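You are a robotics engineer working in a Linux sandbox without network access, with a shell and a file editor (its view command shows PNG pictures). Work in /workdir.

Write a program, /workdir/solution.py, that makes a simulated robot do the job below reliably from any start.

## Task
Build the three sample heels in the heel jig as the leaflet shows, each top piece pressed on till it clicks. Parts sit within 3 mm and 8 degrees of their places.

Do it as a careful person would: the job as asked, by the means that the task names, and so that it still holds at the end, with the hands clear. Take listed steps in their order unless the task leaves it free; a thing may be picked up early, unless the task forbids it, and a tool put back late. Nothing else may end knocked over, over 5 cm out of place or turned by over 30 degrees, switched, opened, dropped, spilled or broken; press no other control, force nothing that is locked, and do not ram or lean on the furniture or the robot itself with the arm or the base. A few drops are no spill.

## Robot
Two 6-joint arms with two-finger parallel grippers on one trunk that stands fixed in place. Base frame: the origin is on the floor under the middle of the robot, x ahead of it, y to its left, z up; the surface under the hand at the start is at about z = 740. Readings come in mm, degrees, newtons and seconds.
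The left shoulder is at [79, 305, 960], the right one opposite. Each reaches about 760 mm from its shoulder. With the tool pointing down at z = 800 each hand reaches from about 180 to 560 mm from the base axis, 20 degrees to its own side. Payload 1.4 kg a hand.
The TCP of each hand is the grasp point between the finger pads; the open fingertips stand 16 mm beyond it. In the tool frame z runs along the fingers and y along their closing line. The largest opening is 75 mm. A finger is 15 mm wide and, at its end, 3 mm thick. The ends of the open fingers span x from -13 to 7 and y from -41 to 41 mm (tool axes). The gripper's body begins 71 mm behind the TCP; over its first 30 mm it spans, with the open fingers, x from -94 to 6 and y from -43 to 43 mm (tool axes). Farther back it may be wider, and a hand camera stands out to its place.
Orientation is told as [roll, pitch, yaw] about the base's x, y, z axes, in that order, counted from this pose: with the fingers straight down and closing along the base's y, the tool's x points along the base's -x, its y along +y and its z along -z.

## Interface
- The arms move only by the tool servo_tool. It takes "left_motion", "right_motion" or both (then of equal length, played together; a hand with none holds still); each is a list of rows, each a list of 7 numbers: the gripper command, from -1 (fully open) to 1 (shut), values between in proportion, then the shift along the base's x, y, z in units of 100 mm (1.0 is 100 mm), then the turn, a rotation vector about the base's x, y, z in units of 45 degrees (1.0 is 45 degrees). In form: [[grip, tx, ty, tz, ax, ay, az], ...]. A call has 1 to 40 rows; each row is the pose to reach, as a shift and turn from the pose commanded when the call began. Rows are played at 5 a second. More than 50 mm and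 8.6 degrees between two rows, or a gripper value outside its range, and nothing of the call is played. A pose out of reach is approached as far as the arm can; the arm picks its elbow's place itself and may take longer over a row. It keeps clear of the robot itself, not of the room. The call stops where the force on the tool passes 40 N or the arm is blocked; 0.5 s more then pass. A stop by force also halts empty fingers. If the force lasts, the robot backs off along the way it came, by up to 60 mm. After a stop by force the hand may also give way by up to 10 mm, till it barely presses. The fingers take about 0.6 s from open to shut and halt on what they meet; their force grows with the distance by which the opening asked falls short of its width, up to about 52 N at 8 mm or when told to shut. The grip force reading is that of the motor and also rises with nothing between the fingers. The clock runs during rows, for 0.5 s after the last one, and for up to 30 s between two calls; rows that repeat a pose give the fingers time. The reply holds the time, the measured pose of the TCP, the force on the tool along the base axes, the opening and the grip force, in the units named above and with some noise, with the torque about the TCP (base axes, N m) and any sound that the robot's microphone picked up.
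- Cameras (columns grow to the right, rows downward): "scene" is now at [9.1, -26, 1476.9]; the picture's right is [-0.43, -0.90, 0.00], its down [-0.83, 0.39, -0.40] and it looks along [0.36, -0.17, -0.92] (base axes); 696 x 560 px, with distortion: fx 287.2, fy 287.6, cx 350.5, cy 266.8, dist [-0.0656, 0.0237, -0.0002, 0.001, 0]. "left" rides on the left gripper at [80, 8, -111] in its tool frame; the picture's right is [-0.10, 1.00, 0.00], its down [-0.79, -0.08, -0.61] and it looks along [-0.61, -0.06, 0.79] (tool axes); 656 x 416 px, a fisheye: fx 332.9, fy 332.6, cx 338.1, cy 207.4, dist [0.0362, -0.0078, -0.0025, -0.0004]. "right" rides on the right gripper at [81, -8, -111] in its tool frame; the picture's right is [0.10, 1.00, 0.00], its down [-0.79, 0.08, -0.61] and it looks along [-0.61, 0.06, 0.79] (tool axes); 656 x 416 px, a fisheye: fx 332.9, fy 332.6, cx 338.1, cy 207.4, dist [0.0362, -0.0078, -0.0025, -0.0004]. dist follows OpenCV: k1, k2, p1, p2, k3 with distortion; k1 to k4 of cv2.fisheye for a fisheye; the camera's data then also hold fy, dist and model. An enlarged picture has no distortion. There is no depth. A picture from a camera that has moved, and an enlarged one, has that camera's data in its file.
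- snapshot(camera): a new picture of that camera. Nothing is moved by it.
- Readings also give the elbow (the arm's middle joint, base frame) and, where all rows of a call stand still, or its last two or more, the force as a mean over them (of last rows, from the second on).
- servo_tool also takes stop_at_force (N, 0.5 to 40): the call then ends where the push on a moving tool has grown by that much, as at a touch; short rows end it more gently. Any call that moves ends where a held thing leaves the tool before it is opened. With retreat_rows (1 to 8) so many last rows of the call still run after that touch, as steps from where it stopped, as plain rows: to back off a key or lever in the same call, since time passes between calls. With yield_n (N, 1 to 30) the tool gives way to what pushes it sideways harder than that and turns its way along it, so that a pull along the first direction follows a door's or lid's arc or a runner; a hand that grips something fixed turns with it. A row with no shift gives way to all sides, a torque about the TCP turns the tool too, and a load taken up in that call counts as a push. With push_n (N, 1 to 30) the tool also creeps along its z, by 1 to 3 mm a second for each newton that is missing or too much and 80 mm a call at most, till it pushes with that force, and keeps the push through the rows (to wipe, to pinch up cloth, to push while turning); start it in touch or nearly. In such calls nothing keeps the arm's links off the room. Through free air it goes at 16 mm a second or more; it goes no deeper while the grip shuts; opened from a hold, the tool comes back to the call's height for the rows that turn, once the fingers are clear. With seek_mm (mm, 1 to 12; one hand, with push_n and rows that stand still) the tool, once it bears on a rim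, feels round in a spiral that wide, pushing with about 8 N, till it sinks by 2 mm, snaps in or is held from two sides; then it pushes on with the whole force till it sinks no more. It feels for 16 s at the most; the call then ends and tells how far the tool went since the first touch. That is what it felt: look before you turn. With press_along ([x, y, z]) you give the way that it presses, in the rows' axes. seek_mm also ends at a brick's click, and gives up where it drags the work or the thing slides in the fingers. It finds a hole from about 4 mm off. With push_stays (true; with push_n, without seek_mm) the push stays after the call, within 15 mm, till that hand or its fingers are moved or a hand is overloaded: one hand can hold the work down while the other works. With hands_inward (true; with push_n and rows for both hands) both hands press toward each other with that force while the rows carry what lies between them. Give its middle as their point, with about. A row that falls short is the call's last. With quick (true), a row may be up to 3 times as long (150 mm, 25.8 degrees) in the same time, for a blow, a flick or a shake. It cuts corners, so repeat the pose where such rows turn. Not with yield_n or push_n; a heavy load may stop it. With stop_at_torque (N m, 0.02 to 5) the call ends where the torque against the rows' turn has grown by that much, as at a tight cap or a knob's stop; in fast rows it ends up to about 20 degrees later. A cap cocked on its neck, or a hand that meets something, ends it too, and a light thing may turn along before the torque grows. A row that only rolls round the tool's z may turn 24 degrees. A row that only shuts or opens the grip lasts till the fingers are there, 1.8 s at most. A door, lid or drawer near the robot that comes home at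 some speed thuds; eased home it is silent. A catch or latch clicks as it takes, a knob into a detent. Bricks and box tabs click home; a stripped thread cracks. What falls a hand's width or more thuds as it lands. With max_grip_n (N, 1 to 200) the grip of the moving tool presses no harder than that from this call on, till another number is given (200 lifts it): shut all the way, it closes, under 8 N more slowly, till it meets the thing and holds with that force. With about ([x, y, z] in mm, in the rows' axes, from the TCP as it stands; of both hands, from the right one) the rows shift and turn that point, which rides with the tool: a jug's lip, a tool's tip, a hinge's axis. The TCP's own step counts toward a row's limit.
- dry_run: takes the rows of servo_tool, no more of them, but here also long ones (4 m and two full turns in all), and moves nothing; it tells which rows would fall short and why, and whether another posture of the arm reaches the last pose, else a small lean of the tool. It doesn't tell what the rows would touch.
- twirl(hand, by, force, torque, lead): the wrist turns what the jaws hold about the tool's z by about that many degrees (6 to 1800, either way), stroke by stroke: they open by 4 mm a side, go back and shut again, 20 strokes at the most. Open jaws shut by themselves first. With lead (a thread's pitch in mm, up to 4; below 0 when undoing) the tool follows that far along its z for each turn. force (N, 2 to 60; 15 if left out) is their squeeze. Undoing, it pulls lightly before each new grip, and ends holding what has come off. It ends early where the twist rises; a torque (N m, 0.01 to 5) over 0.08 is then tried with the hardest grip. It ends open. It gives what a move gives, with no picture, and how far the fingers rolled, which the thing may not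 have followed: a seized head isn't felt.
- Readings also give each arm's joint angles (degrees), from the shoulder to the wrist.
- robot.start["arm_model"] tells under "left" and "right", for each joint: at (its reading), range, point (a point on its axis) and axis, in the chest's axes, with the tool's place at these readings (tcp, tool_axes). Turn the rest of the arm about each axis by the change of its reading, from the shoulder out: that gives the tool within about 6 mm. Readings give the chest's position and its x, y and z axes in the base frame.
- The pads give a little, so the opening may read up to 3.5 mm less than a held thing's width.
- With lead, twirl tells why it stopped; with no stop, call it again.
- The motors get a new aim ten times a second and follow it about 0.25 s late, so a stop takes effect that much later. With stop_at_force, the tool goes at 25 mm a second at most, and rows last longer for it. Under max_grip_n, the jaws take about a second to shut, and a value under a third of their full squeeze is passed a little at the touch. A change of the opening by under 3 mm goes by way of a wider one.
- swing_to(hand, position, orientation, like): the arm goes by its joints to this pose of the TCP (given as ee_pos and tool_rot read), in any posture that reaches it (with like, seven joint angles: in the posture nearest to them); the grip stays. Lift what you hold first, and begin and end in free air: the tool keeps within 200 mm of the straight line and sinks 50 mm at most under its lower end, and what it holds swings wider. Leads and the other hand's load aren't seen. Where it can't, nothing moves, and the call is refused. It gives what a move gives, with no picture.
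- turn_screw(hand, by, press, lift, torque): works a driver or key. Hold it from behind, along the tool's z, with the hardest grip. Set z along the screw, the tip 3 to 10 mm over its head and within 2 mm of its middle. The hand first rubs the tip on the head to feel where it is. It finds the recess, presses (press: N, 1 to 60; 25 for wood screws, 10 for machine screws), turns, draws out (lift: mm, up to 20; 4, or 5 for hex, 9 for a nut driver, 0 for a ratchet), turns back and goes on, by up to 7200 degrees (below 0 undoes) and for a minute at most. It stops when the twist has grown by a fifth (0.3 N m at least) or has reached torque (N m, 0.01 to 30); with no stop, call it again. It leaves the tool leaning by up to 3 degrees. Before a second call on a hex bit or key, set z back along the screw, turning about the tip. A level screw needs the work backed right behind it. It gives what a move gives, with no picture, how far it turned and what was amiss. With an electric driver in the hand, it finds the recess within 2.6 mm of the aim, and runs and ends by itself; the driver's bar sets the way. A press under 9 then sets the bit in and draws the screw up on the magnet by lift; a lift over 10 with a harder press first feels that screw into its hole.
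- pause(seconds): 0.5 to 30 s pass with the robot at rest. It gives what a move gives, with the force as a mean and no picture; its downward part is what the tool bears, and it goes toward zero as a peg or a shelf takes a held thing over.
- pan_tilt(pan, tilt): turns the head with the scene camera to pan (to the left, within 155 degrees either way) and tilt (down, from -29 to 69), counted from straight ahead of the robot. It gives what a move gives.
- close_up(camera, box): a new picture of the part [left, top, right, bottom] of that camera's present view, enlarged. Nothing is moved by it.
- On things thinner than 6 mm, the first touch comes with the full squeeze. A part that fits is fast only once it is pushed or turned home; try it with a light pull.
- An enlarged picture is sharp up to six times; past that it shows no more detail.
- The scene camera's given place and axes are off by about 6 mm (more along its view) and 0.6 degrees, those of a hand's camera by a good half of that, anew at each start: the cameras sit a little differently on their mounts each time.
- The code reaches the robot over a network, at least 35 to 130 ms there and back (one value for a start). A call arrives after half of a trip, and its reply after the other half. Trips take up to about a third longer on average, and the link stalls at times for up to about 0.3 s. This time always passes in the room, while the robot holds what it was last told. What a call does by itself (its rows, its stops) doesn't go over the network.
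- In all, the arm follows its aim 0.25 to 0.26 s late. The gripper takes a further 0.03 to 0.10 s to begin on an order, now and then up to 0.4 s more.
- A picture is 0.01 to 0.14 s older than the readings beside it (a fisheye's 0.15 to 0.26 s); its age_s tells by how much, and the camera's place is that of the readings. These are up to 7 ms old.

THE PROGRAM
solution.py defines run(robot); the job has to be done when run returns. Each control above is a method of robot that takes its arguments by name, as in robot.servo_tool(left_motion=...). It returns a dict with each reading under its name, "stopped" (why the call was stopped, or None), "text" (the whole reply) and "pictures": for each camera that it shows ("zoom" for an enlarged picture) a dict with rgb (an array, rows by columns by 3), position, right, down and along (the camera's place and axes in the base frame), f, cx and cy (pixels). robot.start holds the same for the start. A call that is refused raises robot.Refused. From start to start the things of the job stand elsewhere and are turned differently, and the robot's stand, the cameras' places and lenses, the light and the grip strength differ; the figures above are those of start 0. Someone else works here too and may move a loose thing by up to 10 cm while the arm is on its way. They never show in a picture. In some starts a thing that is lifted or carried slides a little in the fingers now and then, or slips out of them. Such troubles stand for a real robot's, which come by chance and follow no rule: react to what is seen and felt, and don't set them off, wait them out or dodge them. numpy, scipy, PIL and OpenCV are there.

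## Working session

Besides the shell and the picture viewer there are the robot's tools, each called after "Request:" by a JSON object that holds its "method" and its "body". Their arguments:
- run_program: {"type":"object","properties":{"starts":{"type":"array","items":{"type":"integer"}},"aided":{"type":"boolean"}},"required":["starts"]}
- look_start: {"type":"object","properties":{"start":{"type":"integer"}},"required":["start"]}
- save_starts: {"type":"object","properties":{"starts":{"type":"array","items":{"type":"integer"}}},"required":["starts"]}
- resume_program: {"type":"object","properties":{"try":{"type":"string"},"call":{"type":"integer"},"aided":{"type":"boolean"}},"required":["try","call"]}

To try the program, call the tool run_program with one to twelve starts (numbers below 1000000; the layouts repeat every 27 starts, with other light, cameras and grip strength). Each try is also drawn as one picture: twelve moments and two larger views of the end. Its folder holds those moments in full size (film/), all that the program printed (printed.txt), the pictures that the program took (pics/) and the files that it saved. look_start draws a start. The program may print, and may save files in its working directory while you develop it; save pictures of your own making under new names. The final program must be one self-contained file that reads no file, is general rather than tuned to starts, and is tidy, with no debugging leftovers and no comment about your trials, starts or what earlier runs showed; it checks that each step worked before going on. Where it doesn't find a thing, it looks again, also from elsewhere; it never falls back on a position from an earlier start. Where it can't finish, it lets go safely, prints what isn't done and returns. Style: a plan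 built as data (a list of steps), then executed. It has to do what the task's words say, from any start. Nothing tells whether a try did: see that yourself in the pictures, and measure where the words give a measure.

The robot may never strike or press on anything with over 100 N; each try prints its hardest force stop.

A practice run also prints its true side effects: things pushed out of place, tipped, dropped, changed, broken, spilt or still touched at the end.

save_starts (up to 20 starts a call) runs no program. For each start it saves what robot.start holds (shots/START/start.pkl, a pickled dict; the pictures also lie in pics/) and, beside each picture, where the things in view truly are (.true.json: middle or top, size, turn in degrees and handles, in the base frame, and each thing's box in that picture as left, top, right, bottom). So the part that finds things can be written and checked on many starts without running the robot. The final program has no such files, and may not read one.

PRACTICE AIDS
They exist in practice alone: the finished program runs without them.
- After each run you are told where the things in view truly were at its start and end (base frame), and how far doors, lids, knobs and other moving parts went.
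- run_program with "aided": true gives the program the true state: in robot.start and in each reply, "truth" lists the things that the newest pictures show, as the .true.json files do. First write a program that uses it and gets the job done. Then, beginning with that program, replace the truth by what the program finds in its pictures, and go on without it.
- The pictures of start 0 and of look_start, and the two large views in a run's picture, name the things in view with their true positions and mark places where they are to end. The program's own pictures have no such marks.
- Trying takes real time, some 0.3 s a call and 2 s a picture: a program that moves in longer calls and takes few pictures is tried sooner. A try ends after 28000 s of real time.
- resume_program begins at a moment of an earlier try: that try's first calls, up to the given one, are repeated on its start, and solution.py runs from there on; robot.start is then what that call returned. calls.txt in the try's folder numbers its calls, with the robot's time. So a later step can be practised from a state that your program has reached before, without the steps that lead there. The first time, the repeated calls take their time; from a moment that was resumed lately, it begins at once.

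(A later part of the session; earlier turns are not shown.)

```bash
cd /workdir/dev; cat src/40_arm*
```

```text
# ----------------------------------------------------------------------------------------- arms

WIDEST, GENTLE_GRIP, FULL_GRIP = 75.0, 14, 200
POSTURE = ('ee_pos', 'tool_rot', 'joint angles')
SLACK = np.array([0.25, 0.9, 0.4, 0.35, 0.3, 0.43])
FINE_JOINTS = np.eye(6)[:, [1, 3, 4]]
SWING = np.array([0, 0, 0, 0, 1.5, 0])
# The joints' stiffness, in N mm of work for a degree of motion, for each degree of lead.
STIFFNESS = np.array([80, 80, 80, 10, 10, 10]) * 1000 * np.radians(1)**2
# Near its full stretch the elbow is moved slowly, and it is never straightened further than this.
STRAIGHTEST = 19.0
STILL = np.array([0.03, 0.03, 0.04, 0.08, 0.08, 0.2])
# How far a hand may be from where it is believed to be: x, y, z and three turns.
UNSEEN_DOUBT = np.array([14.0, 14.0, 8.0, 4.0, 4.0, 4.0])
FAR_DOUBT = np.array([14.0, 14.0, 6.0, 2.0, 2.0, 2.0])
TRAVEL_DOUBT = np.array([5.0, 5.0, 3.0, 1.0, 1.0, 1.0])
NUDGE_DOUBT = np.array([2.0, 2.0, 2.0, 0.7, 0.7, 0.7])
# The room that a travelling hand leaves to the leaflet and the bin, and by how much it may be drawn in for that.
BERTH, PULLS = 45.0, np.arange(0, 200, 10)


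def line(start, goal, stride, turn_stride=5.0):
    """Poses on the straight way from the start (left out) to the goal."""
    shift, turn = goal[:3, 3] - start[:3, 3], turn_of(goal @ inverse(start))
    count = int(max(1, np.ceil(length(shift) / stride), np.ceil(length(turn) / turn_stride)))
    poses = [pose(turn=turn * n / count) @ start for n in range(1, count + 1)]
    for n, between in enumerate(poses, 1):
        between[:3, 3] = start[:3, 3] + shift * n / count
    return poses


def eased(needs, slope):
    """The least values that meet these needs and change by no more than the slope from one to the next."""
    steps = np.arange(len(needs))
    return (np.array(needs) - slope * np.abs(steps[:, None] - steps)).max(1)


def hand_balls(side, gap):
    """Balls (x, y, z, radius in the tool frame) that stand for the hand and the wrist."""
    rings = Fingers(gap).rings
    levels = [rings[:, n] + share * (rings[:, n + 1] - rings[:, n])
              for n in range(3) for share in (0, 0.33, 0.67)]
    fingers = np.concatenate(levels).reshape(-1, 3)
    body = [(x, y, z, 12) for x in (-82, -44, -6) for y in (-33, 0, 33) for z in (-80, -105)]
    camera = (80, 8 if side == 'left' else -8, -111, 21)
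    return np.vstack([np.c_[fingers, np.zeros(len(fingers))], body, camera,
                      (35, 0, -115, 20), (-44, 0, -135, 33), (-44, 0, -175, 38), (-44, 0, -235, 38)])


class Arm:
    """One arm: it knows its true pose as the camera last told it, and leads its sticky joints."""

    def __init__(self, robot, side):
        self.robot, self.side = robot, side
        self.parked = self.measured = self.clicked = False
        self.read(robot.pause(seconds=0.5))
        self.aim = self.goal = self.reading
        self.lens = Picture(robot.snapshot(camera=side)['pictures'][side])
        self.stated_mount = self.mount = inverse(self.reading) @ self.lens.pose
        self.correction = self.usual = np.zeros(6)
        self.doubt, self.memory, self.findings = UNSEEN_DOUBT, [], []
        self.opening, self.load, self.grasp = WIDEST, None, None
        self.measure_mount()

    def read(self, reply):
        self.reading = pose(reply[f'{self.side}_ee_pos'])
        self.reading[:3, :3] = Rotation.from_euler('xyz', reply[f'{self.side}_tool_rot'], degrees=True).as_matrix()
        self.reading = self.reading @ FINGERS_DOWN
        self.gap = reply[f'{self.side}_finger_gap']
        self.force = np.array(reply[f'{self.side}_ft_force'])  #dev
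        self.reply = reply
        self.listen(reply)

    def listen(self, reply):
        self.clicked |= any(sound in (reply.get('heard') or '') for sound in ('snap', 'click'))

    def twist(self, position, correction):
        """The turn of a correction, which is told about the axes outward, across and up."""
        outward = self.outward(position)
        turn = correction[3] * outward + correction[4] * outward @ lying(0, 0, -90)[:3, :3] + (0, 0, correction[5])
        return Rotation.from_rotvec(turn, degrees=True).as_matrix()

    def outward(self, position):
        return unit((position - ARM_FOOT[self.side]) * (1, 1, 0))

    def true_pose(self, change=0.0):
        correction, true = self.correction + change, self.reading.copy()
        true[:3, :3] = self.twist(true[:3, 3], correction) @ true[:3, :3]
        true[:3, 3] += correction[:3]
        return true

    def joints_at(self, true, correction):
        """The joint angles that are read when the hand truly is at these poses."""
        hands = np.array(true)
        hands[..., :3, 3] -= correction[:3]
        hands[..., :3, :3] = self.twist(hands[..., :3, 3], -correction) @ hands[..., :3, :3]
        return joints_for(self.side, hands)

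    def correct(self, change):
        self.correction, self.doubt = self.correction + change, NUDGE_DOUBT
        self.memory.append((self.true_pose(), self.correction))
        self.findings.append(self.correction)
        self.usual = np.median(self.findings, 0)

    def recall(self, goal):
        """Takes up the correction that was found at poses like this one."""
        if self.memory:
            unlike = np.array([length((goal - hand)[:3, 3]) / 150 + length(turn_of(goal @ inverse(hand))) / 60
                               for hand, _ in self.memory])
            self.correction = np.average([found for _, found in self.memory], 0, (unlike + 0.2)**-4)
            self.doubt = np.minimum(TRAVEL_DOUBT * (1 + unlike.min()), FAR_DOUBT)

    def forget(self):
        self.memory, self.correction, self.doubt = [], self.usual, np.maximum(self.doubt, FAR_DOUBT)

    def camera(self, change=0.0):
        """Takes the base frame into the hand camera's."""
        return inverse(self.true_pose(change) @ self.mount)

    def load_pose(self):
        return self.true_pose() @ self.load.pose

    def holds(self):
        return self.opening == 0 and self.gap > 15

    def look(self, points=None, margin=15):
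        """A picture of the whole view, or an enlarged one of these points of the base frame."""
        if points is None:
            picture = Picture(self.robot.snapshot(camera=self.side)['pictures'][self.side])
        else:
            reply = self.robot.close_up(camera=self.side, box=self.lens.box(moved(self.camera(), points), margin))
            picture = Picture(reply['pictures']['zoom'])
            self.listen(reply)
        self.reading = picture.pose @ inverse(self.stated_mount)
        picture.pose = inverse(self.camera())
        return picture

    def screens(self):
        """What hides things from the hand camera: the fingers and their load."""
        seen = inverse(self.mount)
        hiding = [(Fingers(self.gap).screen(), seen)]
        return hiding + ([(self.load.form, seen @ self.load.pose)] if self.load else [])

    def measure_mount(self):
        """Finds from the fingers' edges where the camera truly sits on the hand."""
        fingers = Fingers(self.gap)
        picture = self.look(moved(self.true_pose(), fingers.rings[:, :3].reshape(-1, 3)), 25)
        for depth in (0, 4, -4, 8, -8, 12, -12):
            guess = inverse(self.mount) @ pose(depth * self.mount[:3, 2])
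            found = fit(picture, lambda x: [(fingers, guess @ pose(x[:3], x[3:]))], (3, 3, 3, 0.35, 0.35, 0.35))
            note('mount', self.side, depth, found.values, found.quality)  #dev
            if found.quality > 0.87:
                self.mount, self.measured = inverse(guess @ pose(found.values[:3], found.values[3:])), True
                return

    def play(self, aims, **options):
        """Sends the commanded pose through these poses."""
        poses = [self.aim]
        for aim in aims:
            poses += line(poses[-1], aim, 48, 8.3)
        grip = 1 - 2 * self.opening / WIDEST
        for first in range(1, len(poses), 40):
            chunk = poses[first:first + 40]
            rows = [[grip, *((aim - self.aim)[:3, 3] / 100), *(turn_of(aim @ inverse(self.aim)) / 45)] for aim in chunk]
            self.read(self.robot.servo_tool(**{f'{self.side}_motion': np.array(rows).tolist()}, **options))
            self.aim, self.parked = chunk[-1], False
            extra = [l for l in self.reply['text'].splitlines() if not l.startswith(('left_', 'right_', 't:', 'chest', 'head pan')) and 'allow a turn' not in l and 'stops so far' not in l]  #dev
            if extra or self.reply['stopped']: note('  TEXT', extra, repr(self.reply.get('heard')))  #dev
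            if self.reply['stopped']:
                self.aim = self.reading
                raise Trouble(f'the {self.side} arm was stopped ({self.reply["stopped"].split(";")[0]})')
            if 'out of reach' in self.reply['text']:
                self.settle()
                raise Trouble(f'the {self.side} arm fell short of a pose')

    def settle(self):
        """Makes the commanded pose the measured one again."""
        self.aim, now = self.reading, {name: self.reply[f'{self.side}_{name}'] for name in POSTURE}
        with suppress(self.robot.Refused):
            self.read(self.robot.swing_to(hand=self.side, position=now['ee_pos'], orientation=now['tool_rot'],
                                          like=now['joint angles']))

    def drive(self, path, touching=False):
        """Takes the joints through these angles; each is led by what its friction takes."""
        first = joints = joints_for(self.side, self.reading)
        heading, aims = np.zeros(6), []
        for wanted in path:
            going = np.abs(wanted - joints) > STILL
            heading = np.where(going, np.sign(wanted - joints), heading)
            joints = np.where(going, wanted, joints)
            aims.append(hand_at(self.side, np.clip(joints + heading * SLACK, JOINTS_LOW, JOINTS_HIGH)))
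        self.play(aims + aims[-1:])
        surprise = np.abs(heading) * (joints - joints_for(self.side, self.reading))
        note('  move', (self.reading - hand_at(self.side, path[-1]))[:3, 3], turn_of(self.reading @ inverse(hand_at(self.side, path[-1]))), 'F', self.force, 'sur', surprise, 'dq', joints - first)  #dev
        if not touching:
            trust = np.where(np.abs(joints - first) > 1.5, 0.5, 0.15)
            self.aim = hand_at(self.side, joints_for(self.side, self.aim) - trust * np.clip(surprise, -1.5, 1.5))

    def follow(self, path):
        """Goes through these true poses; where the arm is too short for one, it stays nearer to the shoulder."""
        route = [joints_for(self.side, self.reading)]
        for true in path:
            nearer = np.repeat(true[None], 70, 0)
            nearer[:, :3, 3] -= np.outer(range(70), self.outward(true[:3, 3]))
            options = self.joints_at(nearer, self.correction)
            short = (options[:, 2] > STRAIGHTEST).argmax()
            steps = np.abs(options[short] - route[-1])[:3].max() / np.clip(options[short, 2] / 10, 2, 5.2)
            route += list(np.linspace(route[-1], options[short], 2 + int(steps))[1:])
        room = joint_room(np.array(route[1:]))
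        if room.min() < 0 or short: note('  LIMIT', room.min(), 'short', short, route[1 + room.argmin()], room.argmin(), len(room))  #dev
        if short > 10 or room[-1] < -1 or room.min() < -8:
            raise Trouble(f'the {self.side} arm does not reach so far')
        self.drive(route[1:])

    def move(self, *goals):
        self.goal = goals[-1]
        self.follow([hand for start, goal in zip((self.true_pose(), *goals), goals) for hand in line(start, goal, 12)])

    def travel(self, goal, bench):
        """Goes to a far pose, clear of all that is on the bench; if out of reach that way, by way of home."""
        self.goal = goal
        self.recall(goal)
        try:
            self.follow(self.way(goal, bench))
        except Trouble:
            if self.reply['stopped']:
                raise
            for stop in (hand_pose(ARM_FOOT[self.side] + (300, 0, -30), 0, 0), goal):
                self.follow(self.way(stop, bench))

    def way(self, goal, bench):
        """Straight up, across by the joints, and straight down; drawn in as far as the fixtures call for."""
        balls = hand_balls(self.side, WIDEST)
        if self.load:
            balls = np.vstack([balls, np.pad(moved(self.load.pose, self.load.form.outline), ((0, 0), (0, 1)))])
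        centres, radii = balls[:, :3], balls[:, 3]

        def shortfall(hand):
            points = moved(hand, centres)
            return max(0.0, (bench.floor(points, radii) + radii - points[:, 2]).max())

        def overreach(hand):
            points = moved(hand, centres) - PULLS[:, None, None] * self.outward(hand[:3, 3])
            return PULLS[np.minimum((bench.from_fixtures(points) - radii).min(1), BERTH).argmax()]

        start = self.true_pose()
        first, last = (raised(hand, shortfall(hand)) for hand in (start, goal))
        ends = joints_for(self.side, np.array([first, last]))
        count = int(max(np.abs(ends[1] - ends[0]).max() / 5, length((goal - start)[:3, 3]) / 30)) + 2
        path = [hand_at(self.side, joints) for joints in np.linspace(*ends, count)]
        for hand in path:
            hand[0, 3] = min(hand[0, 3], max(start[0, 3], goal[0, 3], 520))
        pulls = eased([overreach(hand) for hand in path], 15)
        path = [pose(-pull * self.outward(hand[:3, 3])) @ hand for hand, pull in zip(path, pulls)]
        path = line(path[0], first, 25)[::-1] + path + line(path[-1], last, 25)
        path = [raised(hand, lift) for hand, lift in zip(path, eased([shortfall(hand) for hand in path], 12))]
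        return line(start, path[0], 15) + path + line(path[-1], goal, 15)

    def rates(self, joints, point):
        """How far this point of the hand moves for a degree of each joint."""
        places = [moved(hand_at(self.side, joints + step), point) for step in 0.01 * np.eye(6)]
        return 100 * (np.array(places) - moved(hand_at(self.side, joints), point)).T

    def lower(self, point, target, run_up=0.0, touching=False):
        """Brings a point of the hand straight down to the target, turning three joints only.

        The joints stick and slip in short moves, so with a run-up each of the three starts afresh
        from the same side, and the others stand still.
        """
        joints, start = joints_for(self.side, self.reading), moved(self.true_pose(), point)
        offset = moved(self.reading, point) - start
        top = max(start[2], target[2] + run_up)
        stops = [(*start[:2], top)] + [(*target[:2], top)] * 3 if run_up else []
        heights = np.linspace(top, target[2], 2 + int((top - target[2]) / 3.5))[1:]
        path = []
        for stop in stops + [(*target[:2], height) for height in heights]:
            for _ in range(3):
                miss = stop + offset - moved(hand_at(self.side, joints), point)
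                joints = joints + FINE_JOINTS @ np.linalg.solve(self.rates(joints, point) @ FINE_JOINTS, miss)
            path.append(joints - SWING * (run_up > 0 and len(path) in (1, 2)))
        self.drive(path, touching)

    def leading(self, joints, point, force):
        """The pose to command so that this point of the hand bears straight down with this force."""
        lead = -force * self.rates(joints, point)[2] / STIFFNESS
        return hand_at(self.side, np.clip(joints + lead + np.clip(3 * lead, -SLACK, SLACK), JOINTS_LOW, JOINTS_HIGH))

    def press(self, point, force):
        aim = self.leading(joints_for(self.side, self.reading), point, force)
        ends = joints_for(self.side, np.array([self.aim, aim]))
        before = self.reading  #dev
        self.play([hand_at(self.side, joints) for joints in np.linspace(*ends, 4)[[1, 2, 3, 3]]])
        note('  press', force, moved(self.reading, point) - moved(before, point), turn_of(self.reading @ inverse(before)), 'F', self.force)  #dev

    def wipe(self, point, force, shift):
        """Draws a point of the hand along by this shift, while it bears down with this force."""
        path = line(self.reading, pose(shift) @ self.reading, 4)
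        self.press(point, force)
        self.play([self.leading(joints_for(self.side, hand), point, force) for hand in path + path[-1:]])
        note('  wipe', force, (self.reading - path[-1])[:3, 3], 'F', self.force)  #dev
        self.press(point, 0)

    def grip(self, opening, force=FULL_GRIP):
        self.opening = min(opening, WIDEST)
        self.play([self.aim] * 3, max_grip_n=force)
        note('  grip', opening, force, self.gap, self.reply[self.side + '_grip_force'])  #dev
```

```bash
cd /workdir/dev; cat src/50_bench* src/60_routes*
```

```text
# ---------------------------------------------------------------------------------------- bench

AREA_LOW, AREA_HIGH = np.array([120, -730]), np.array([900, 730])
TILES = [((x0, y0), (x1, y1)) for x0, x1 in ((140, 490), (410, 830))
         for y0, y1 in ((-710, -180), (-265, 265), (180, 710))]
# The robot's own mounting plate (its front, half width and top) and the radius of its shoulders.
STAND_FRONT, STAND_HALF, STAND_TOP, SHOULDER_RADIUS = 164.0, 440.0, 848.0, 64.0


@dataclass(eq=False)
class Part:
    """A part and its pose: in the base frame when loose, in the tool's when held, else in the jig's."""
    form: Form
    pose: np.ndarray
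    doubt: float = 1.0


def rectangle(low, high, z):
    return np.array([(x, y, z) for x in (low[0], high[0]) for y in (low[1], high[1])], float)


class Bench:
    """What is known of the table: the jig, its stacks, the loose parts and the room between them."""

    def __init__(self):
        self.jig, self.loose = None, []
        self.stacks = {pocket: [] for pocket in POCKETS}
        self.bare = self.far_from_fixtures = np.full(AREA_HIGH - AREA_LOW, 999.0)

    def built(self, but=None):
        return [Part(part.form, self.jig @ part.pose)
                for pocket, stack in self.stacks.items() if pocket != but for part in stack]

    def around(self, *gone):
        """All that stands on the table but these parts."""
        return [Part(JIG, self.jig), *self.built(), *(part for part in self.loose if part not in gone)]

    def finished(self):
        """The parts as they will stand in the end."""
        future = Bench()
        future.jig = self.jig
        for _, form, pocket in BUILDING:
            future.stacks[pocket].append(Part(form, future.place_for(pocket)))
        return future.built()

    def missing(self):
        """The forms whose whereabouts are not known."""
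        forms = [step.form for step in BUILDING]
        for part in self.built() + self.loose:
            forms.remove(part.form)
        return forms

    def place_for(self, pocket):
        """Where the next part of this pocket goes, in the jig's frame."""
        stack = self.stacks[pocket]
        return stack[0].pose @ layer(len(stack)) if stack else lying(*POCKETS[pocket], 0, POCKET_FLOOR)

    def behind_jig(self, points):
        local = moved(inverse(self.jig), points)
        return (local[..., 0] > 0) & (local[..., 0] < 175) & (np.abs(local[..., 1]) < 160)

    def shadows(self):
        """Convex bodies round the jig and what stands in it."""
        bodies = [moved(self.jig, JIG.corners * (1.04, 1.02, 1))]
        return bodies + [moved(part.pose, column(1.1 * part.form.outline, 0, part.form.top)) for part in self.built()]

    def find_jig(self, overview, zoom):
        """Tries the likeliest of the jig-sized patches that have bare table all round."""
        view = TopView(overview, AREA_LOW, AREA_HIGH)
        covered = (~view.table).astype(np.float32)
        inner, outer = (cv2.blur(covered, size, borderType=cv2.BORDER_REPLICATE) for size in ((250, 90), (340, 160)))
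        score = cv2.blur(inner - outer, (9, 9))
        for _ in range(3):
            cell = np.unravel_index(score.argmax(), score.shape)
            cv2.ellipse(score, (int(cell[1]), int(cell[0])), (130, 50), 0, 0, 360, -1, cv2.FILLED)
            spot = AREA_LOW + cell
            _, rough = view.match(covered - view.table, JIG.corners + (0, 0, PLATE), spot, range(-30, 31, 2), 40)
            picture = zoom(rectangle(spot - (100, 190), spot + (100, 190), PLATE))
            quality, jig = refined(picture, JIG, raised(rough, PLATE))
            note('jig', jig[:2, 3], yaw_of(jig), quality)  #dev
            if quality > 0.55:
                self.jig = jig
                self.map_table(view)
                return

    def map_table(self, view):
        """Notes how far each point is inside the table's edge, and how far from the leaflet and the bin."""
        _, labels, stats, _ = cv2.connectedComponentsWithStats(view.table.astype(np.uint8), connectivity=4)
        cells = cv2.findNonZero((labels == 1 + stats[1:, cv2.CC_STAT_AREA].argmax()).astype(np.uint8))
        top = cv2.fillConvexPoly(np.zeros(labels.shape, np.uint8), cv2.convexHull(cells), 1)
        others = top & ~view.table & ~view.shadow(self.shadows()[0], AREA_LOW, labels.shape)
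        others[:int(self.jig[0, 3] - AREA_LOW[0])] = 0
        fixtures = cv2.morphologyEx(others, cv2.MORPH_OPEN, np.ones((45, 95), np.uint8))
        self.far_from_fixtures = cv2.distanceTransform(1 - fixtures, cv2.DIST_L2, 5)
        self.bare = cv2.distanceTransform(top & ~fixtures, cv2.DIST_L2, 5)

    def find_parts(self, pictures, doubt):
        """Adds to the loose parts the missing ones, each where it shows best."""
        seen = []
        for picture, (low, high) in pictures:
            view = TopView(picture, np.subtract(low, 30), np.add(high, 30), self.shadows())
            for form in dict.fromkeys(self.missing()):
                for score, place in view.sightings(form):
                    if self.lookup(self.bare, place[:3, 3]) > 10:
                        quality, place = refined(picture, form, place)
                        seen.append((score * quality, Part(form, place, doubt)))
        for score, part in sorted(seen, key=lambda entry: -entry[0]):
            apart = all(length((part.pose - other.pose)[:2, 3]) > 28 + 2 * doubt for other in self.loose)
            if score > 0.38 and apart and part.form in self.missing():
                self.loose.append(part)
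                note('part', part.form.name, part.pose[:2, 3], yaw_of(part.pose), score)  #dev

    @staticmethod
    def lookup(table, points):
        cells = np.clip(points[..., :2] - AREA_LOW, 0, np.subtract(table.shape, 1)).astype(int)
        return table[cells[..., 0], cells[..., 1]]

    @staticmethod
    def from_stand(points):
        return np.maximum(points[..., 0] - STAND_FRONT, np.abs(points[..., 1]) - STAND_HALF)

    def from_fixtures(self, points):
        """How far the points are from the bin and from the leaflet, which leans back."""
        lean = 0.4 * np.maximum(points[..., 2:] - TABLE - 60, 0)
        return self.lookup(self.far_from_fixtures, points - lean * (1, 0, 0))

    def clearance(self, points, radii, things):
        """The least room between these balls and the things, the jig, the fixtures and the robot."""
        heights = points[..., 2]
        shoulders = np.hypot(points[..., 0] - ARM_FOOT['left'][0], np.abs(points[..., 1]) - ARM_FOOT['left'][1])
        robot = np.minimum(np.maximum(self.from_stand(points), heights - STAND_TOP), shoulders - SHOULDER_RADIUS)
        room = [radii + np.minimum(0.1 * (robot - radii), 1) + np.maximum(0.7 * (robot - radii - 15), 0) + 0.5,
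                np.where(radii > 0, heights - TABLE, 99), self.from_fixtures(points) - 8]
        for thing in things:
            local = moved(inverse(thing.pose), points)
            room.append(np.maximum(thing.form.distance(local), local[..., 2] - thing.form.height))
            if thing.form.pins:
                beside = length(np.maximum(np.abs(local[..., :2]) - (PIN_PLACES[1], 0), 0)) - PIN_RADIUS
                room.append(np.maximum(beside, local[..., 2] - thing.form.pins))
        return (np.min(room, 0) - radii).min(-1)

    def floor(self, points, radii):
        """The height that a travelling hand keeps above, at each of these points."""
        over_stand = self.from_stand(points) - radii < 20
        if self.jig is None:
            return np.where(over_stand, STAND_TOP + 35, TABLE + 110)
        tallest_loose = TABLE + max([part.form.top for part in self.loose], default=10)
        tallest_built = max([part.pose[2, 3] + part.form.top for part in self.built()], default=PLATE + JIG.height)
        over_jig = JIG.distance(moved(inverse(self.jig), points)) - radii < 30
        level = np.where(over_jig, max(tallest_built, tallest_loose), tallest_loose) + 24
        return np.where(over_stand, STAND_TOP + 35, level)
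# --------------------------------------------------------------------------------------- routes

Grasp = namedtuple('Grasp', 'pose width opening cost')
Route = namedtuple('Route', 'cost side grasp spot hooked', defaults=(None, False))
LEANS = (-25, -12, 0, 10, 18, 25, 30, 35, 40, 45, 48)
HOOK_LEANS = (35, 45, 50, 55, 60)
# The hand's yaw against the part's, and the risk of that grasp. Between 24 and 90 the part is squeezed out.
TURNS = {side * turn: risk for side in (1, -1)
         for turn, risk in ((0, 0), (12, 8), (24, 20), (90, 1), (102, 9), (114, 22), (156, 28), (168, 10))} | {180: 0}
SPOTS = np.array([(x, y, TABLE) for x in range(280, 600, 30) for y in range(-555, 560, 30)])
SPOT_YAWS = np.arange(-180, 180, 15)
PAD, TIP = np.array([-1.0, 0.0, 13.0]), np.array([-1.0, 0.0, 16.0])
# Two hand poses are much the same if their entries differ by less than this.
ALIKE = np.array([[0.1, 0.1, 0.1, 50], [0.1, 0.1, 0.1, 50], [0.1, 0.1, 0.1, 130], [1, 1, 1, 1]])
REGRASP_COST, DETOUR_COST, FAILURE_COST, AWKWARD, RISKY, BLOCKED = 25.0, 90.0, 45.0, 24.0, 110.0, 1e4


@cache
def grasp_for(form, turn, lean):
    """The hand's pose in the part's frame. A seat is held high enough to clear its pocket's rim."""
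    frame = lying(form.hub - 4, 0, turn)
    rim = moved(inverse(frame), np.vstack([form.rim.points, form.outline]))
    between = rim[np.abs(rim[:, 0]) < 8, 1]
    hand = hand_pose((0, 0, 0), 0, lean)
    lowest = moved(hand, Fingers(0).rings[0, 0])[:, 2].min()
    hand[:3, 3] = -moved(hand, PAD)[0], (between.max() + between.min()) / 2, (8.4 if form.pins else 1.3) - lowest
    width = np.ptp(between)
    cost = TURNS[turn] * max(1, lean / 20) + 0.15 * abs(lean - 10) + 0.6 * max(lean - 33, -lean, 0) + max(width - 60, 0)
    return Grasp(frame @ hand, width, min(width + 16, WIDEST), cost)


def hook_for(form, turn, lean, spin):
    """The pose of a shut hand, lying on its side, with its tip behind the part, or on a seat before its pins."""
    frame, hand = lying(0, 0, turn), hand_pose((0, 0, 0), 0, lean) @ lying(0, 0, spin)
    ahead = moved(inverse(frame), form.outline)[:, 0]
    tip = (ahead.min() + 8, 0, form.height + 2) if form.pins else (ahead.max() + 9, 0, 5)
    hand[:3, 3] = tip - moved(hand, TIP)
    return Grasp(frame @ hand, 0.0, 2.0, 0.3 * lean)


def cheapest(routes):
    return min(filter(None, routes), key=lambda route: route.cost, default=None)


class Router:
    """Chooses the arm and the grasp for a part, and a spot to put it down on if it needs a new grasp."""

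    def __init__(self, bench, arms):
        self.bench, self.arms, self.failures = bench, arms, {side: [] for side in SIDES}

    def strain(self, side, hands):
        """What it costs the arm to reach each of these poses, and to hover over it."""
        arm = self.arms[side]
        room = np.minimum(*(joint_room(arm.joints_at(raised(hands, lift), arm.usual)) for lift in (0, 45)))
        failures = sum((np.abs(hands - failed) < ALIKE).all((-1, -2)) for failed in self.failures[side])
        return np.where(room > 4, 0.025 * np.maximum(32 - room, 0)**2 + 4 * np.maximum(11 - room, 0), BLOCKED) \
            + FAILURE_COST * failures

    def crowding(self, side, hands, opening, things):
        """What it costs to stand with the open hand so near to other things."""
        balls = hand_balls(side, opening)
        points = np.swapaxes(hands[..., :3, :3] @ balls[:, :3].T, -1, -2) + hands[..., None, :3, 3]
        room = self.bench.clearance(points, balls[:, 3], things)
        return np.where(room > 1, 0.3 * np.maximum(12 - room, 0)**2, BLOCKED)

    def holds(self, form, place, turns, things):
        """The arms and grasps that can hold the form at this place, as routes."""
        routes = []
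        for side, turn, lean in product(SIDES, turns, LEANS):
            grasp = grasp_for(form, turn, lean)
            cost = grasp.cost + self.strain(side, place @ grasp.pose)
            if cost < BLOCKED:
                cost += self.crowding(side, place @ grasp.pose, grasp.opening, things)
                routes += [Route(cost, side, grasp)] if cost < BLOCKED else []
        return sorted(routes, key=lambda route: route.cost)

    def finishes(self, form, pocket, *gone):
        """The arms and grasps that can set the form into its pocket, once these loose parts are gone."""
        things = [part for part in self.bench.loose if part not in gone] + self.bench.built(but=pocket)
        return self.holds(form, self.bench.jig @ self.bench.place_for(pocket), (0,), things)

    def free_places(self, things):
        """The poses in which a part may be put down, and what each costs for the lack of room round it."""
        room = self.bench.clearance(SPOTS[:, None], np.zeros(1), things)
        free = (room > 52) & (self.bench.lookup(self.bench.bare, SPOTS) > 70) & ~self.bench.behind_jig(SPOTS)
        places = np.array([lying(x, y, yaw, z) for x, y, z in SPOTS[free] for yaw in SPOT_YAWS])
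        return places, np.repeat(0.03 * np.maximum(85 - room[free], 0)**2, len(SPOT_YAWS))

    def detour(self, starts, finishes, things):
        """The cheapest of these starts, with a spot from which one of the finishes can take the part."""
        places, tightness = self.free_places(things)
        if not starts or not len(places):
            return None
        midway = DETOUR_COST + 0.1 * length(places[:, :2, 3] - (360, 0))
        legs = [np.array([route.cost + self.strain(route.side, places @ route.grasp.pose) for route in routes])
                .reshape(-1, len(places)) for routes in (starts, finishes)]

        def totals():
            return tightness + legs[0].min(0) + np.vstack([legs[1], midway]).min(0)

        chosen = np.argsort(totals())[:400]
        for costs, route in zip([*legs[0], *legs[1]], starts + finishes):
            open_to = chosen[costs[chosen] < BLOCKED]
            costs[open_to] += self.crowding(route.side, places[open_to] @ route.grasp.pose, route.grasp.opening, things)
        best = chosen[totals()[chosen].argmin()]
        route = starts[legs[0][:, best].argmin()]._replace(cost=totals()[best] + REGRASP_COST, spot=places[best])
        return route if route.cost < BLOCKED else None

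    def hooks(self, part, things):
        """The ways to draw a far part nearer with a fingertip, as routes."""
        routes = []
        for side, skew, lean, spin, way in product(SIDES, range(-36, 37, 12), HOOK_LEANS, (90, -90), (55, 30)):
            outward = part.pose[:2, 3] - ARM_FOOT[side][:2]
            yaw = np.degrees(np.arctan2(outward[1], outward[0])) + skew
            grasp = hook_for(part.form, yaw - yaw_of(part.pose), lean, spin)
            places = np.array([pose(-share * way * lying(0, 0, yaw)[:3, 0]) @ part.pose for share in (0, 0.5, 1)])
            cost = grasp.cost + 0.2 * abs(skew) + 15 * (way < 50) + self.strain(side, places @ grasp.pose).max()
            swept = np.vstack([moved(place, part.form.outline) for place in places[1:]])
            if length(outward) > 590 and cost < BLOCKED and self.bench.clearance(swept, np.zeros(1), things) > 5:
                cost += self.crowding(side, raised(places @ grasp.pose, -2), grasp.opening, things).max()
                routes += [Route(cost, side, grasp, places[-1], True)] if cost < BLOCKED else []
        return routes

    def route(self, part, pocket, direct=True, without=None):
        """The next move for this part on its way to the pocket, or None."""
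        things = self.bench.around(part, without)
        starts = self.holds(part.form, part.pose, TURNS, things)
        finishes = self.finishes(part.form, pocket, part, without)
        if direct and not finishes:
            return None
        if not starts or starts[0].cost > AWKWARD:
            hook = cheapest(self.hooks(part, things))
            if hook and (not starts or hook.cost < starts[0].cost + 15):
                return hook._replace(cost=hook.cost + 2 * REGRASP_COST)
        best = cheapest(start._replace(cost=start.cost + finish.cost - start.grasp.cost)
                        for start, finish in product(starts, finishes)
                        if direct and start.side == finish.side and start.grasp is finish.grasp)
        if best and best.cost < REGRASP_COST + 10:
            return best
        things += [] if direct else [part, *self.bench.finished()]
        return cheapest([best, self.detour(starts[:12], finishes, things)])

    def next_move(self, parts, pocket, direct=True):
        """The best move for one of these parts, else for a part that is in its way: the part and its route."""
        moves = [(part, self.route(part, pocket, direct)) for part in parts]
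        moves = [move for move in moves if move[1]]
        if min((route.cost for _, route in moves), default=BLOCKED) > RISKY:
            ends = np.array([self.bench.jig @ self.bench.place_for(pocket)] + [part.pose for part in parts])[:, :2, 3]
            near = [other for other in self.bench.loose if length(ends - other.pose[:2, 3]).min() < 180]
            for part, other in product(parts, near):
                freed = other is not part and self.route(part, pocket, direct, without=other)
                aside = freed and freed.cost < RISKY and self.route(other, pocket_of(other.form), direct=False)
                if aside:
                    moves.append((other, aside._replace(cost=aside.cost + freed.cost)))
        return min(moves, key=lambda move: move[1].cost, default=(None, None))

    def shut_in(self):
        """The loose parts that will be hidden, or much harder to take, once the heels stand in the jig."""
        def least_cost(part, things):
            return min([route.cost for route in self.holds(part.form, part.pose, TURNS, things)], default=BLOCKED)

        jig = [Part(JIG, self.bench.jig)]
        return [part for part in self.bench.loose if self.bench.behind_jig(part.pose[:3, 3])
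                or least_cost(part, jig + self.bench.finished()) > least_cost(part, jig) + 22]
```

```bash
cd /workdir/dev; cat src/70_job*
```

```text
# ------------------------------------------------------------------------------------------ job

PARKED = {'left': hand_pose((150, 520, 935), 60, 0), 'right': hand_pose((150, -520, 935), -60, 0)}
HEAD_TURNS = [(0, 58), (12, 52), (-12, 64)]
# Where each hand's camera goes to search the table: x and y of the left hand, mirrored for the right.
LOOKOUTS = [(430, 60), (560, 200), (330, 120), (330, 400), (520, 460)]
TROUBLES_A_STEP, MOVES_A_STEP, TRIES_AT_ENTRY = 5, 16, 12
# The play of a seat in its pocket (z, x, y, yaw) and of a lift on its pins (x, y, yaw).
SEAT_PLAY, LIFT_PLAY = (0.25, 0.7, 0.7, 1.0), (0.3, 0.3, 1.5)
# How far above a held part's bottom the fingertips have to be for it to go into its place.
LOWEST_TIPS = {'seat': 3.0, 'thread': -2.5, 'cap': -0.3}
# How far below the pocket's rim or the pins' tips a part's bottom is once it has gone in.
SUNK = {'seat': 2.2, 'thread': 3.0, 'cap': 1.8}
# How a part may have slid in the fingers (x, pitch, yaw); each is tried unless a fit so good has been found.
SLIPS = [(0, 0, 0, 1), (3, 0, 0, 0.96), (-3, 0, 0, 0.96),
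         (0, 0, 15, 0.72), (0, 0, -15, 0.72), (0, 15, 0, 0.72), (0, -15, 0, 0.72)]
# Where a part's place may truly be, from where it is seen.
AIMS = np.array(list(product(np.arange(-4, 4.1, 0.25), np.arange(-2.5, 2.6, 0.25))))


def hover_over(hand, height):
    """A pose above this one, drawn back as far as the camera needs to see what is under the fingers."""
    return pose((*(-45 * hand[:2, 2]), height)) @ hand


def bounds(form, place, growth=1.0):
    return moved(place, column(growth * form.outline, 0, form.top))


class Job:
    def __init__(self, robot):
        self.robot = robot
        self.arms = {side: Arm(robot, side) for side in SIDES}
        self.bench = Bench()
        self.router = Router(self.bench, self.arms)

    # Finding things

    def park(self, arm):
        if not arm.parked:
            arm.opening = arm.opening if arm.load else WIDEST
            arm.travel(PARKED[arm.side], self.bench)
            arm.parked = True

    def take_arm(self, side):
        for arm in self.arms.values():
            if arm.side != side:
                self.park(arm)
        return self.arms[side]

    def scan(self, pan, tilt):
        """Looks for the jig and the missing parts with the head turned this way."""
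        self.robot.pan_tilt(pan=pan, tilt=tilt)
        self.robot.pause(seconds=0.5)
        overview = Picture(self.robot.snapshot(camera='scene')['pictures']['scene'])

        def zoom(points):
            box = overview.box(moved(inverse(overview.pose), points), 0)
            return Picture(self.robot.close_up(camera='scene', box=box)['pictures']['zoom'])

        if self.bench.jig is None:
            self.bench.find_jig(overview, zoom)
        if self.bench.jig is not None:
            self.bench.find_parts([(zoom(rectangle(*tile, TABLE)), tile) for tile in TILES], 1.0)

    def survey(self):
        """Finds the jig and the loose parts with the head camera; the hand cameras search for what it misses."""
        for arm in self.arms.values():
            self.park(arm)
        self.bench.loose = [part for part in self.bench.loose if part.pose[2, 3] > PLATE]
        for pan, tilt in HEAD_TURNS:
            if self.bench.missing():
                self.scan(pan, tilt)
        if self.bench.jig is None:
            raise Trouble('the jig was not found')
        for side, (x, y) in product(SIDES, LOOKOUTS):
            if self.bench.missing():
                y *= np.sign(ARM_FOOT[side][1])
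                arm = self.take_arm(side)
                arm.travel(hand_pose((x, y, 900), np.degrees(np.arctan2(y - ARM_FOOT[side][1], x)), 0), self.bench)
                self.bench.find_parts([(arm.look(), ((x - 150, y - 190), (x + 210, y + 190)))], 10.0)
        if not os.path.exists('bench.pkl'): pickle.dump((self.bench.jig, self.bench.bare.astype(np.float16), self.bench.far_from_fixtures.astype(np.float16), [(p.form.name, p.pose) for p in self.bench.loose]), open('bench.pkl', 'wb'))  #dev

    def sight(self, arm, part):
        """Looks at a loose part, and learns from it where the hand is."""
        form, doubt = part.form, np.hypot(arm.doubt[0], part.doubt)
        picture = arm.look(bounds(form, part.pose, 1 + doubt / 10))
        heels = [(other.form, arm.camera() @ other.pose) for other in self.bench.built()]
        DEV['tag'] = 'sight ' + form.name  #dev
        found = fit(picture, lambda x: [(form, arm.camera(x[:6]) @ part.pose @ lying(0, 0, x[6]))],
                    (doubt, doubt, *arm.doubt[2:], 1.5 + 0.4 * part.doubt), arm.screens() + heels)
        dev_dump(picture, 'sight', form, arm.camera() @ part.pose, arm.camera(found.values[:6]) @ part.pose @ lying(0, 0, found.values[6]), arm.gap, inverse(arm.mount), found.quality)  #dev
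        note('sight', form.name, found.values, found.quality, found.count)  #dev
        if found.quality < 0.65:
            raise Trouble(f'the {form.name} is not where it was')
        share = 1.0 if length(found.values[:2]) > 3 * doubt else (part.doubt / doubt)**2
        shift = np.r_[share * found.values[:2], 0]
        arm.correct(found.values[:6] - np.r_[shift, 0, 0, 0])
        part.pose, part.doubt = pose(-shift) @ part.pose @ lying(0, 0, found.values[6]), 1.0

    def sight_load(self, arm, picture):
        """Finds how the part sits between the fingers."""
        load, seen, best = arm.load, inverse(arm.mount), Fit(None, 0.0, 0)
        DEV['tag'] = 'load'  #dev
        for shift, pitch, yaw, good_enough in SLIPS:
            if best.quality < good_enough and arm.holds():
                guess = load.pose @ pose((shift, 0, 0), (0, pitch, yaw))
                found = fit(picture, lambda x: [(load.form, seen @ guess @ pose(x[:3], x[3:]))],
                            (3, 3, 2, 2, 4, 5), arm.screens()[:1])
                dev_dump(picture, 'load', load.form, seen @ guess, seen @ guess @ pose(found.values[:3], found.values[3:]), arm.gap, seen, found.quality)  #dev
                note('load', shift, pitch, yaw, found.values, found.quality, found.count, 'gap', arm.gap)  #dev
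                if found.quality > best.quality:
                    best = found._replace(values=guess @ pose(found.values[:3], found.values[3:]))
        if best.quality < 0.5:
            raise Trouble(f'the {load.form.name} is not in the fingers as it should be')
        load.pose = best.values

    def sight_pocket(self, arm, pocket):
        """Looks at a pocket, its stack and the hand's load, and learns where the hand is."""
        bench, stack = self.bench, self.bench.stacks[pocket]
        middle = np.array(POCKETS[pocket])
        points = [moved(bench.jig, rectangle(middle - (52, 34), middle + (40, 34), 0))]
        points += [bounds(part.form, bench.jig @ part.pose, 0.5) for part in stack[:1]]
        points += [bounds(arm.load.form, arm.load_pose())] if arm.load else []
        picture = arm.look(np.vstack(points), 4 * arm.doubt[0] + 6)
        if arm.load:
            self.sight_load(arm, picture)

        def bodies(x):
            jig = arm.camera(x[:6]) @ bench.jig
            seat = nudged(jig @ lying(*middle, 0, POCKET_FLOOR + x[6]), x[7:10])
            return [(JIG, jig)] + [(part.form, nudged(seat @ layer(n), x[7 + 3 * n:]) if n else seat)
                                   for n, part in enumerate(stack)]

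        neighbours = [(part.form, arm.camera() @ part.pose) for part in bench.built(but=pocket)]
        DEV['tag'] = 'pocket ' + pocket  #dev
        spread = (*arm.doubt, *SEAT_PLAY, *LIFT_PLAY * len(stack[1:]))
        found = fit_turned(picture, bodies, spread, arm.screens() + neighbours)
        note('pocket', pocket, found.values[:10], found.quality, found.count)  #dev
        if found.quality < 0.5:
            raise Trouble(f'the {pocket} pocket was not seen')
        back = inverse(arm.camera(found.values[:6]) @ bench.jig)
        for part, (_, place) in zip(stack, bodies(found.values)[1:]):
            part.pose = back @ place
        arm.correct(found.values[:6])
        if stack: note('  stack', *[np.r_[p.pose[:3, 3], yaw_of(p.pose)] for p in stack])  #dev
        return picture

    def misfit(self, arm, pocket):
        """Looks how the load stands to its place in the pocket: its pose, seen from there."""
        self.sight_pocket(arm, pocket)
        return inverse(self.bench.jig @ self.bench.place_for(pocket)) @ arm.load_pose()

    # Handling parts

    def approach(self, arm, part, grasp):
        """Brings the open fingers close over their places on a loose part."""
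        form = part.form
        arm.opening = grasp.opening
        arm.travel(hover_over(part.pose @ grasp.pose, max(55, form.top + 30)), self.bench)
        if not arm.measured and grasp.width:
            arm.measure_mount()
        self.sight(arm, part)
        heights = (form.top + 22, form.height + 8)
        for _ in range(4):
            arm.move(*(raised(part.pose @ grasp.pose, height) for height in heights))
            self.sight(arm, part)
            miss = (inverse(part.pose @ grasp.pose) @ raised(arm.true_pose(), -heights[-1]))[:3, 3]
            if abs(miss[1]) < np.clip((grasp.opening - grasp.width) / 4, 2, 3.5) and length(miss) < 6:
                return
            heights = heights[-1:]

    def pick(self, arm, part, grasp):
        form = part.form
        self.approach(arm, part, grasp)
        target = moved(part.pose @ grasp.pose, PAD)
        for _ in range(3):
            arm.lower(PAD, target)
            miss = moved(arm.true_pose(), PAD) - target
            if miss[2] < 1.2:
                break
        note(' DOWN', miss)  #dev
        if miss[2] > 3.5:
            raise Trouble(f'the fingers did not get down to the {form.name}')
        held = inverse(arm.true_pose()) @ part.pose
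        held[1, 3] = inverse(grasp.pose)[1, 3]
        self.bench.loose.remove(part)
        arm.load, arm.grasp = Part(form, held), grasp
        for force in (GENTLE_GRIP, FULL_GRIP):
            arm.grip(0, force)
            if not grasp.width - 10 < arm.gap < grasp.width + 4:
                arm.load = None
                arm.grip(grasp.opening)
                raise Trouble(f'the fingers did not close on the {form.name}')

    def draw(self, arm, part, route):
        """Draws a far part nearer with a fingertip."""
        way = (route.spot - part.pose)[:3, 3]
        self.approach(arm, part, route.grasp)
        arm.lower(TIP, moved(part.pose @ route.grasp.pose, TIP) - (0, 0, 4), touching=True)
        arm.wipe(TIP, 3 if part.form.pins else 2, way)
        arm.move(raised(arm.true_pose(), 30))
        self.survey()

    def release(self, arm, rise):
        """Stops pressing, lets go, and draws the open fingers up."""
        arm.load = None
        with suppress(Trouble):
            arm.press(PAD, 0)
        arm.grip(arm.gap + 14)
        arm.move(raised(arm.true_pose(), rise))

    def put_down(self, arm, spot):
        """Lowers the load onto a spot of the table until the hand feels it there, and lets go."""
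        load = arm.load
        arm.travel(hover_over(spot @ arm.grasp.pose, 35), self.bench)
        with suppress(Trouble):
            self.sight_load(arm, arm.look(bounds(load.form, arm.load_pose()), 25))
        arm.move(raised(spot @ arm.grasp.pose, 12))
        for depth in (5, 10, 15, 20):
            target = moved(spot @ arm.grasp.pose, PAD) - (0, 0, depth)
            arm.lower(PAD, target, touching=True)
            if moved(arm.true_pose(), PAD)[2] > target[2] + 3:
                break
        place = arm.load_pose()
        note(' PUT', place[:3, 3], depth, tilt_of(place))  #dev
        self.bench.loose.append(Part(load.form, lying(*place[:2, 3], yaw_of(place), TABLE), arm.doubt[0]))
        self.release(arm, load.form.top + 15)

    def line_up(self, arm, step, height):
        """Brings the load level over its place in the pocket, at this height."""
        def goal(rise):
            return raised(self.bench.jig @ self.bench.place_for(step.pocket), rise) @ inverse(arm.load.pose)

        arm.travel(hover_over(goal(height), 16), self.bench)
        self.sight_pocket(arm, step.pocket)
        tips = moved(inverse(arm.load.pose), Fingers(arm.gap).rings[:, 0].reshape(-1, 3))
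        note(' TIPS', tips[:, 2].min(), tips.mean(0))  #dev
        if tips[:, 2].min() < LOWEST_TIPS[step.action]:
            raise Trouble(f'the {step.form.name} is held too low')
        for _ in range(4):
            arm.move(goal(height))
            off = self.misfit(arm, step.pocket)
            note(' OFF', off[:3, 3] - (0, 0, height), turn_of(off))  #dev
            if length(off[:2, 3]) < 5 and length(turn_of(off)) < 1.5:
                return

    def enter(self, arm, step, entry):
        """Lowers the load, again and again with a better aim, till it goes in; then brings it home."""
        def has_sunk():
            note(' IN', attempt, off[:3, 3] - (0, 0, entry), turn_of(off), 'wish', wish)  #dev
            return arm.clicked or off[2, 3] < entry - SUNK[step.action] and length(off[:2, 3]) < 3.5

        odds, bias = (1 + length(AIMS / (0.8, 0.5))**2)**-2, np.zeros(2)
        for attempt in range(TRIES_AT_ENTRY):
            wish = AIMS[odds.argmax()]
            target = (self.bench.jig @ self.bench.place_for(step.pocket) @ (*wish, entry - 7, 1))[:3]
            arm.lower(arm.load.pose[:3, 3], target + (*bias, 0), run_up=18, touching=True)
            bias -= (0.8 if attempt < 2 else 0.5) * (arm.load_pose()[:3, 3] - target)[:2]
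            off = self.misfit(arm, step.pocket)
            if not has_sunk() and length(off[:2, 3] - wish) < 1.4:
                arm.press(arm.load.pose[:3, 3], 5)
                off = self.misfit(arm, step.pocket)
                odds *= 1 - 0.85 * np.exp(-length(AIMS - off[:2, 3])**2)
            if has_sunk():
                if self.press_on(arm) if step.action == 'cap' else self.slide_home(arm, step.pocket, off[2, 3], entry):
                    return
            if length(turn_of(off)) > 4:
                self.line_up(arm, step, entry + 12)
        raise Trouble(f'the {step.form.name} did not go in')

    def slide_home(self, arm, pocket, height, entry):
        """Lowers a load that seems to have gone in, and tells whether it has gone on down."""
        for push in (3, 8, 14):
            if height > 2:
                arm.lower(arm.load.pose[:3, 3], arm.load_pose()[:3, 3] - (0, 0, height + push), touching=True)
                off = self.misfit(arm, pocket)
                height = off[2, 3]
                note(' HOME', off[:3, 3], turn_of(off))  #dev
                if height > max(entry - 7, 3):
                    note('!! NOT IN')  #dev
                    return False
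        return True

    @staticmethod
    def press_on(arm):
        """Presses the top piece harder and harder, and tells whether it has clicked."""
        for force in (6, 10, 15):
            if not arm.clicked:
                arm.press(arm.load.pose[:3, 3], force)
        if not arm.clicked: note('!! NO CLICK')  #dev
        return arm.clicked

    def check(self, arm, pocket):
        """Looks whether the part that was let go last lies in its place; if not, it counts as loose."""
        stack = self.bench.stacks[pocket]
        part = stack[-1]
        picture = self.sight_pocket(arm, pocket)
        place = self.bench.jig @ part.pose
        DEV['tag'] = 'check'  #dev
        found = fit(picture, lambda x: [(part.form, arm.camera() @ place @ pose(x[:3], x[3:]))], (2, 2, 3, 3, 3, 2),
                    arm.screens() + [(other.form, arm.camera() @ self.bench.jig @ other.pose) for other in stack[:-1]])
        note(' CHECK', found.values, found.quality, found.count)  #dev
        if found.quality > 0.6 and (length(found.values[:3]) > 3.5 or length(found.values[3:]) > 6):
            self.bench.loose.append(Part(stack.pop().form, place @ pose(found.values[:3], found.values[3:])))
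            raise Trouble(f'the {part.form.name} does not lie in its place')

    def insert(self, arm, step):
        pocket, stack = step.pocket, self.bench.stacks[step.pocket]
        entry = stack[0].form.pins + (stack[0].pose - self.bench.place_for(pocket))[2, 3] if stack else RIM
        self.line_up(arm, step, entry + 12)
        arm.clicked = False
        try:
            self.enter(arm, step, entry)
        except Trouble:
            # A top piece that has clicked must be let go, or the whole heel would be lifted with it.
            if not arm.clicked:
                raise
        stack.append(Part(step.form, self.bench.place_for(pocket)))
        self.release(arm, max(entry, step.form.top) + 12)
        if not arm.clicked:
            self.check(arm, pocket)

    # Steps

    def next_move(self, step):
        """The part to move next for this step, with its route; nothing if the step is done."""
        if step.action == 'fetch':
            shut_in = self.router.shut_in()
            moves = (self.router.next_move([part], pocket_of(part.form), direct=False) for part in shut_in)
            return next((move for move in moves if move[1]), None)
        if any(part.form is step.form for part in self.bench.stacks[step.pocket]):
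            return None
        parts = [part for part in self.bench.loose if part.form is step.form]
        astray = [part for part in parts if part.pose[2, 3] > PLATE]
        part, route = self.router.next_move(astray or parts, step.pocket)
        if not route:
            raise Trouble(f'the {step.form.name} is out of reach' if parts else f'the {step.form.name} was not found')
        return part, route

    def let_go(self, arm):
        """Frees the hand: what it holds is put down on a free spot."""
        if arm.load and arm.holds():
            form, things = arm.load.form, self.bench.around()
            finishes = self.router.finishes(form, pocket_of(form))
            route = self.router.detour([Route(0.0, arm.side, arm.grasp)], finishes, things)
            if not route:
                raise Trouble(f'there is no free spot for the {form.name}')
            self.put_down(arm, route.spot)
        arm.load = None

    def recover(self):
        for arm in self.arms.values():
            if not arm.parked:
                self.router.failures[arm.side].append(arm.goal)
            self.let_go(arm)
            arm.forget()
        self.survey()

    def carry_out(self, step):
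        """Moves parts till the step is done, and starts afresh after a trouble. Tells whether it was done."""
        troubles, unsure = 0, self.bench.jig is None
        self.router.failures = {side: [] for side in SIDES}
        for _ in range(MOVES_A_STEP):
            try:
                if unsure:
                    self.recover()
                move, unsure = self.next_move(step), False
                if not move:
                    return True
                part, route = move
                note('== STEP', 'HOOK' * route.hooked, step.action, step.pocket, part.form.name, route.side, yaw_of(route.grasp.pose @ FINGERS_DOWN), tilt_of(route.grasp.pose @ FINGERS_DOWN), part.pose[:2, 3], route.spot is not None and route.spot[:2, 3], route.cost, 't', self.arms[route.side].reply['t'])  #dev
                arm = self.take_arm(route.side)
                if route.hooked:
                    self.draw(arm, part, route)
                elif route.spot is None:
                    self.pick(arm, part, route.grasp)
                    self.insert(arm, step)
                else:
                    self.pick(arm, part, route.grasp)
                    self.put_down(arm, route.spot)
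            except (Trouble, self.robot.Refused) as trouble:
                print(f'Trouble: {trouble}.')
                note('!! TROUBLE', str(trouble))  #dev
                troubles, unsure = troubles + 1, True
                if troubles == TROUBLES_A_STEP:
                    break
        return False

    def stand_clear(self):
        for arm in self.arms.values():
            for _ in range(3):
                with suppress(Trouble, self.robot.Refused):
                    self.let_go(arm)
                    self.park(arm)


def run(robot):
    job = Job(robot)
    left = list(PLAN)
    while left and (job.carry_out(left[0]) or left[0].action == 'fetch'):
        del left[0]
    job.stand_clear()
    for step in left:
        print(f'Not done: the {step.form.name} of the {step.pocket} heel.')
    if not left:
        print('The three heels are built.')
```

```bash
cd /workdir/dev; cat t_load.py t_dump.py; cat ed.py; ls ../runs | tail -30
```

```text
from t_dump import *
import lib
lib.dev_dump=lambda *a:0
rng=np.random.default_rng(int(sys.argv[1])); R={}
class A:
    def holds(s): return True
    def screens(s): return [(Fingers(s.gap).screen(),inverse(s.mount))]
for d in sys.argv[2:]:
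    last=None
    for f,n,tag,nm,prior,P,gap,seen,q in entries(d):
        first=tag=='load' and last!='load'; last=tag
        if not first or q<0.85 or 'top' not in nm: continue
        form=FORMS[nm]; p=load_pic(f); a=A(); a.gap=gap; a.mount=inverse(seen)
        for k in range(6):
            guess=P@pose(rng.normal(0,1,3)*(2.5,.4,1.2),rng.normal(0,1,3)*(.5,2,2)); a.load=Part(form,a.mount@guess)
            Job.sight_load(None,a,p)
            e=inverse(P)@seen@a.load.pose; err=length(e[:3,3])
            R.setdefault(nm.split()[-1],[]).append(err)
            if err>1.0: print(d[-7:],n,nm,'q0 %.2f'%q,e[:3,3],turn_of(e),'from',(inverse(P)@guess)[:3,3])
for k,v in R.items(): print(k,len(v),np.percentile(v,[50,90,100]))
import sys,glob,json
from lib import *
DEV['draw']=False; DEV['dir']='/tmp/f'; os.makedirs('/tmp/f',exist_ok=True)
FORMS={s.form.name:s.form for s in BUILDING}
def entries(d):
    zs=sorted(glob.glob(d+'/pics/*_zoom.png'),key=lambda f:int(os.path.basename(f).split('_')[0])); f=open(d+'/dump.pkl','rb')
    while True:
        try: e=pickle.load(f)
        except EOFError: return
        yield (zs[e[0]-1],*e[1:])
def load_pic(f):
    j=json.load(open(f[:-3]+'json')); j['rgb']=cv2.imread(f)[:,:,::-1]; return Picture(j)
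def sub(f,*pairs):
    f='/workdir/dev/src/'+f; t=open(f).read()
    for a,b in zip(pairs[::2],pairs[1::2]):
        assert t.count(a)>=1,(f,a); t=t.replace(a,b)
    open(f,'w').write(t)
def between(f,a,b,new):
    f='/workdir/dev/src/'+f; t=open(f).read(); i=t.index(a); j=t.index(b,i) if b else len(t)
    open(f,'w').write(t[:i]+new+t[j:])
025_start3
025_start5
025_start6
025_start9
026_start10
026_start11
026_start12
026_start14
026_start7
026_start8
027_start15
027_start16
027_start18
027_start19
027_start27
027_start7
028_start15
028_start16
028_start31
028_start39
028_start42
028_start43
029_start32
029_start36
030_start28
030_start29
030_start30
030_start32
030_start33
030_start34
```

```bash
cd /workdir/dev; cp -r src src_030; cp lib.py lib_030.py; time python3 t_load.py 1 ../runs/030_start28 ../runs/030_start29 ../runs/028_start31 2>&1 | tail -40
```

```text
start28 144 orange top piece q0 1.00 [10.13 -0.4  -3.88] [-0.05  4.1  -0.12] from [ 3.81 -0.61 -2.96]
start29 161 grey top piece q0 0.85 [ 2.45  0.01 -0.38] [0.38 4.9  0.21] from [ 0.61 -0.3   0.81]
start29 161 grey top piece q0 0.85 [ 2.5  -0.   -0.43] [0.39 4.89 0.2 ] from [ 0.1  -0.54  0.03]
start29 161 grey top piece q0 0.85 [ 3.76 -0.02 -1.72] [0.82 4.11 0.58] from [ 2.15 -0.02 -2.14]
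start29 170 orange top piece q0 0.90 [ 4.23  0.44 -2.41] [-0.7   4.17 -0.48] from [2.84 0.01 0.57]
piece 90 [ 0.03  0.3  10.86]
real	0m3.804s
user	0m3.806s
sys	0m0.182s
```

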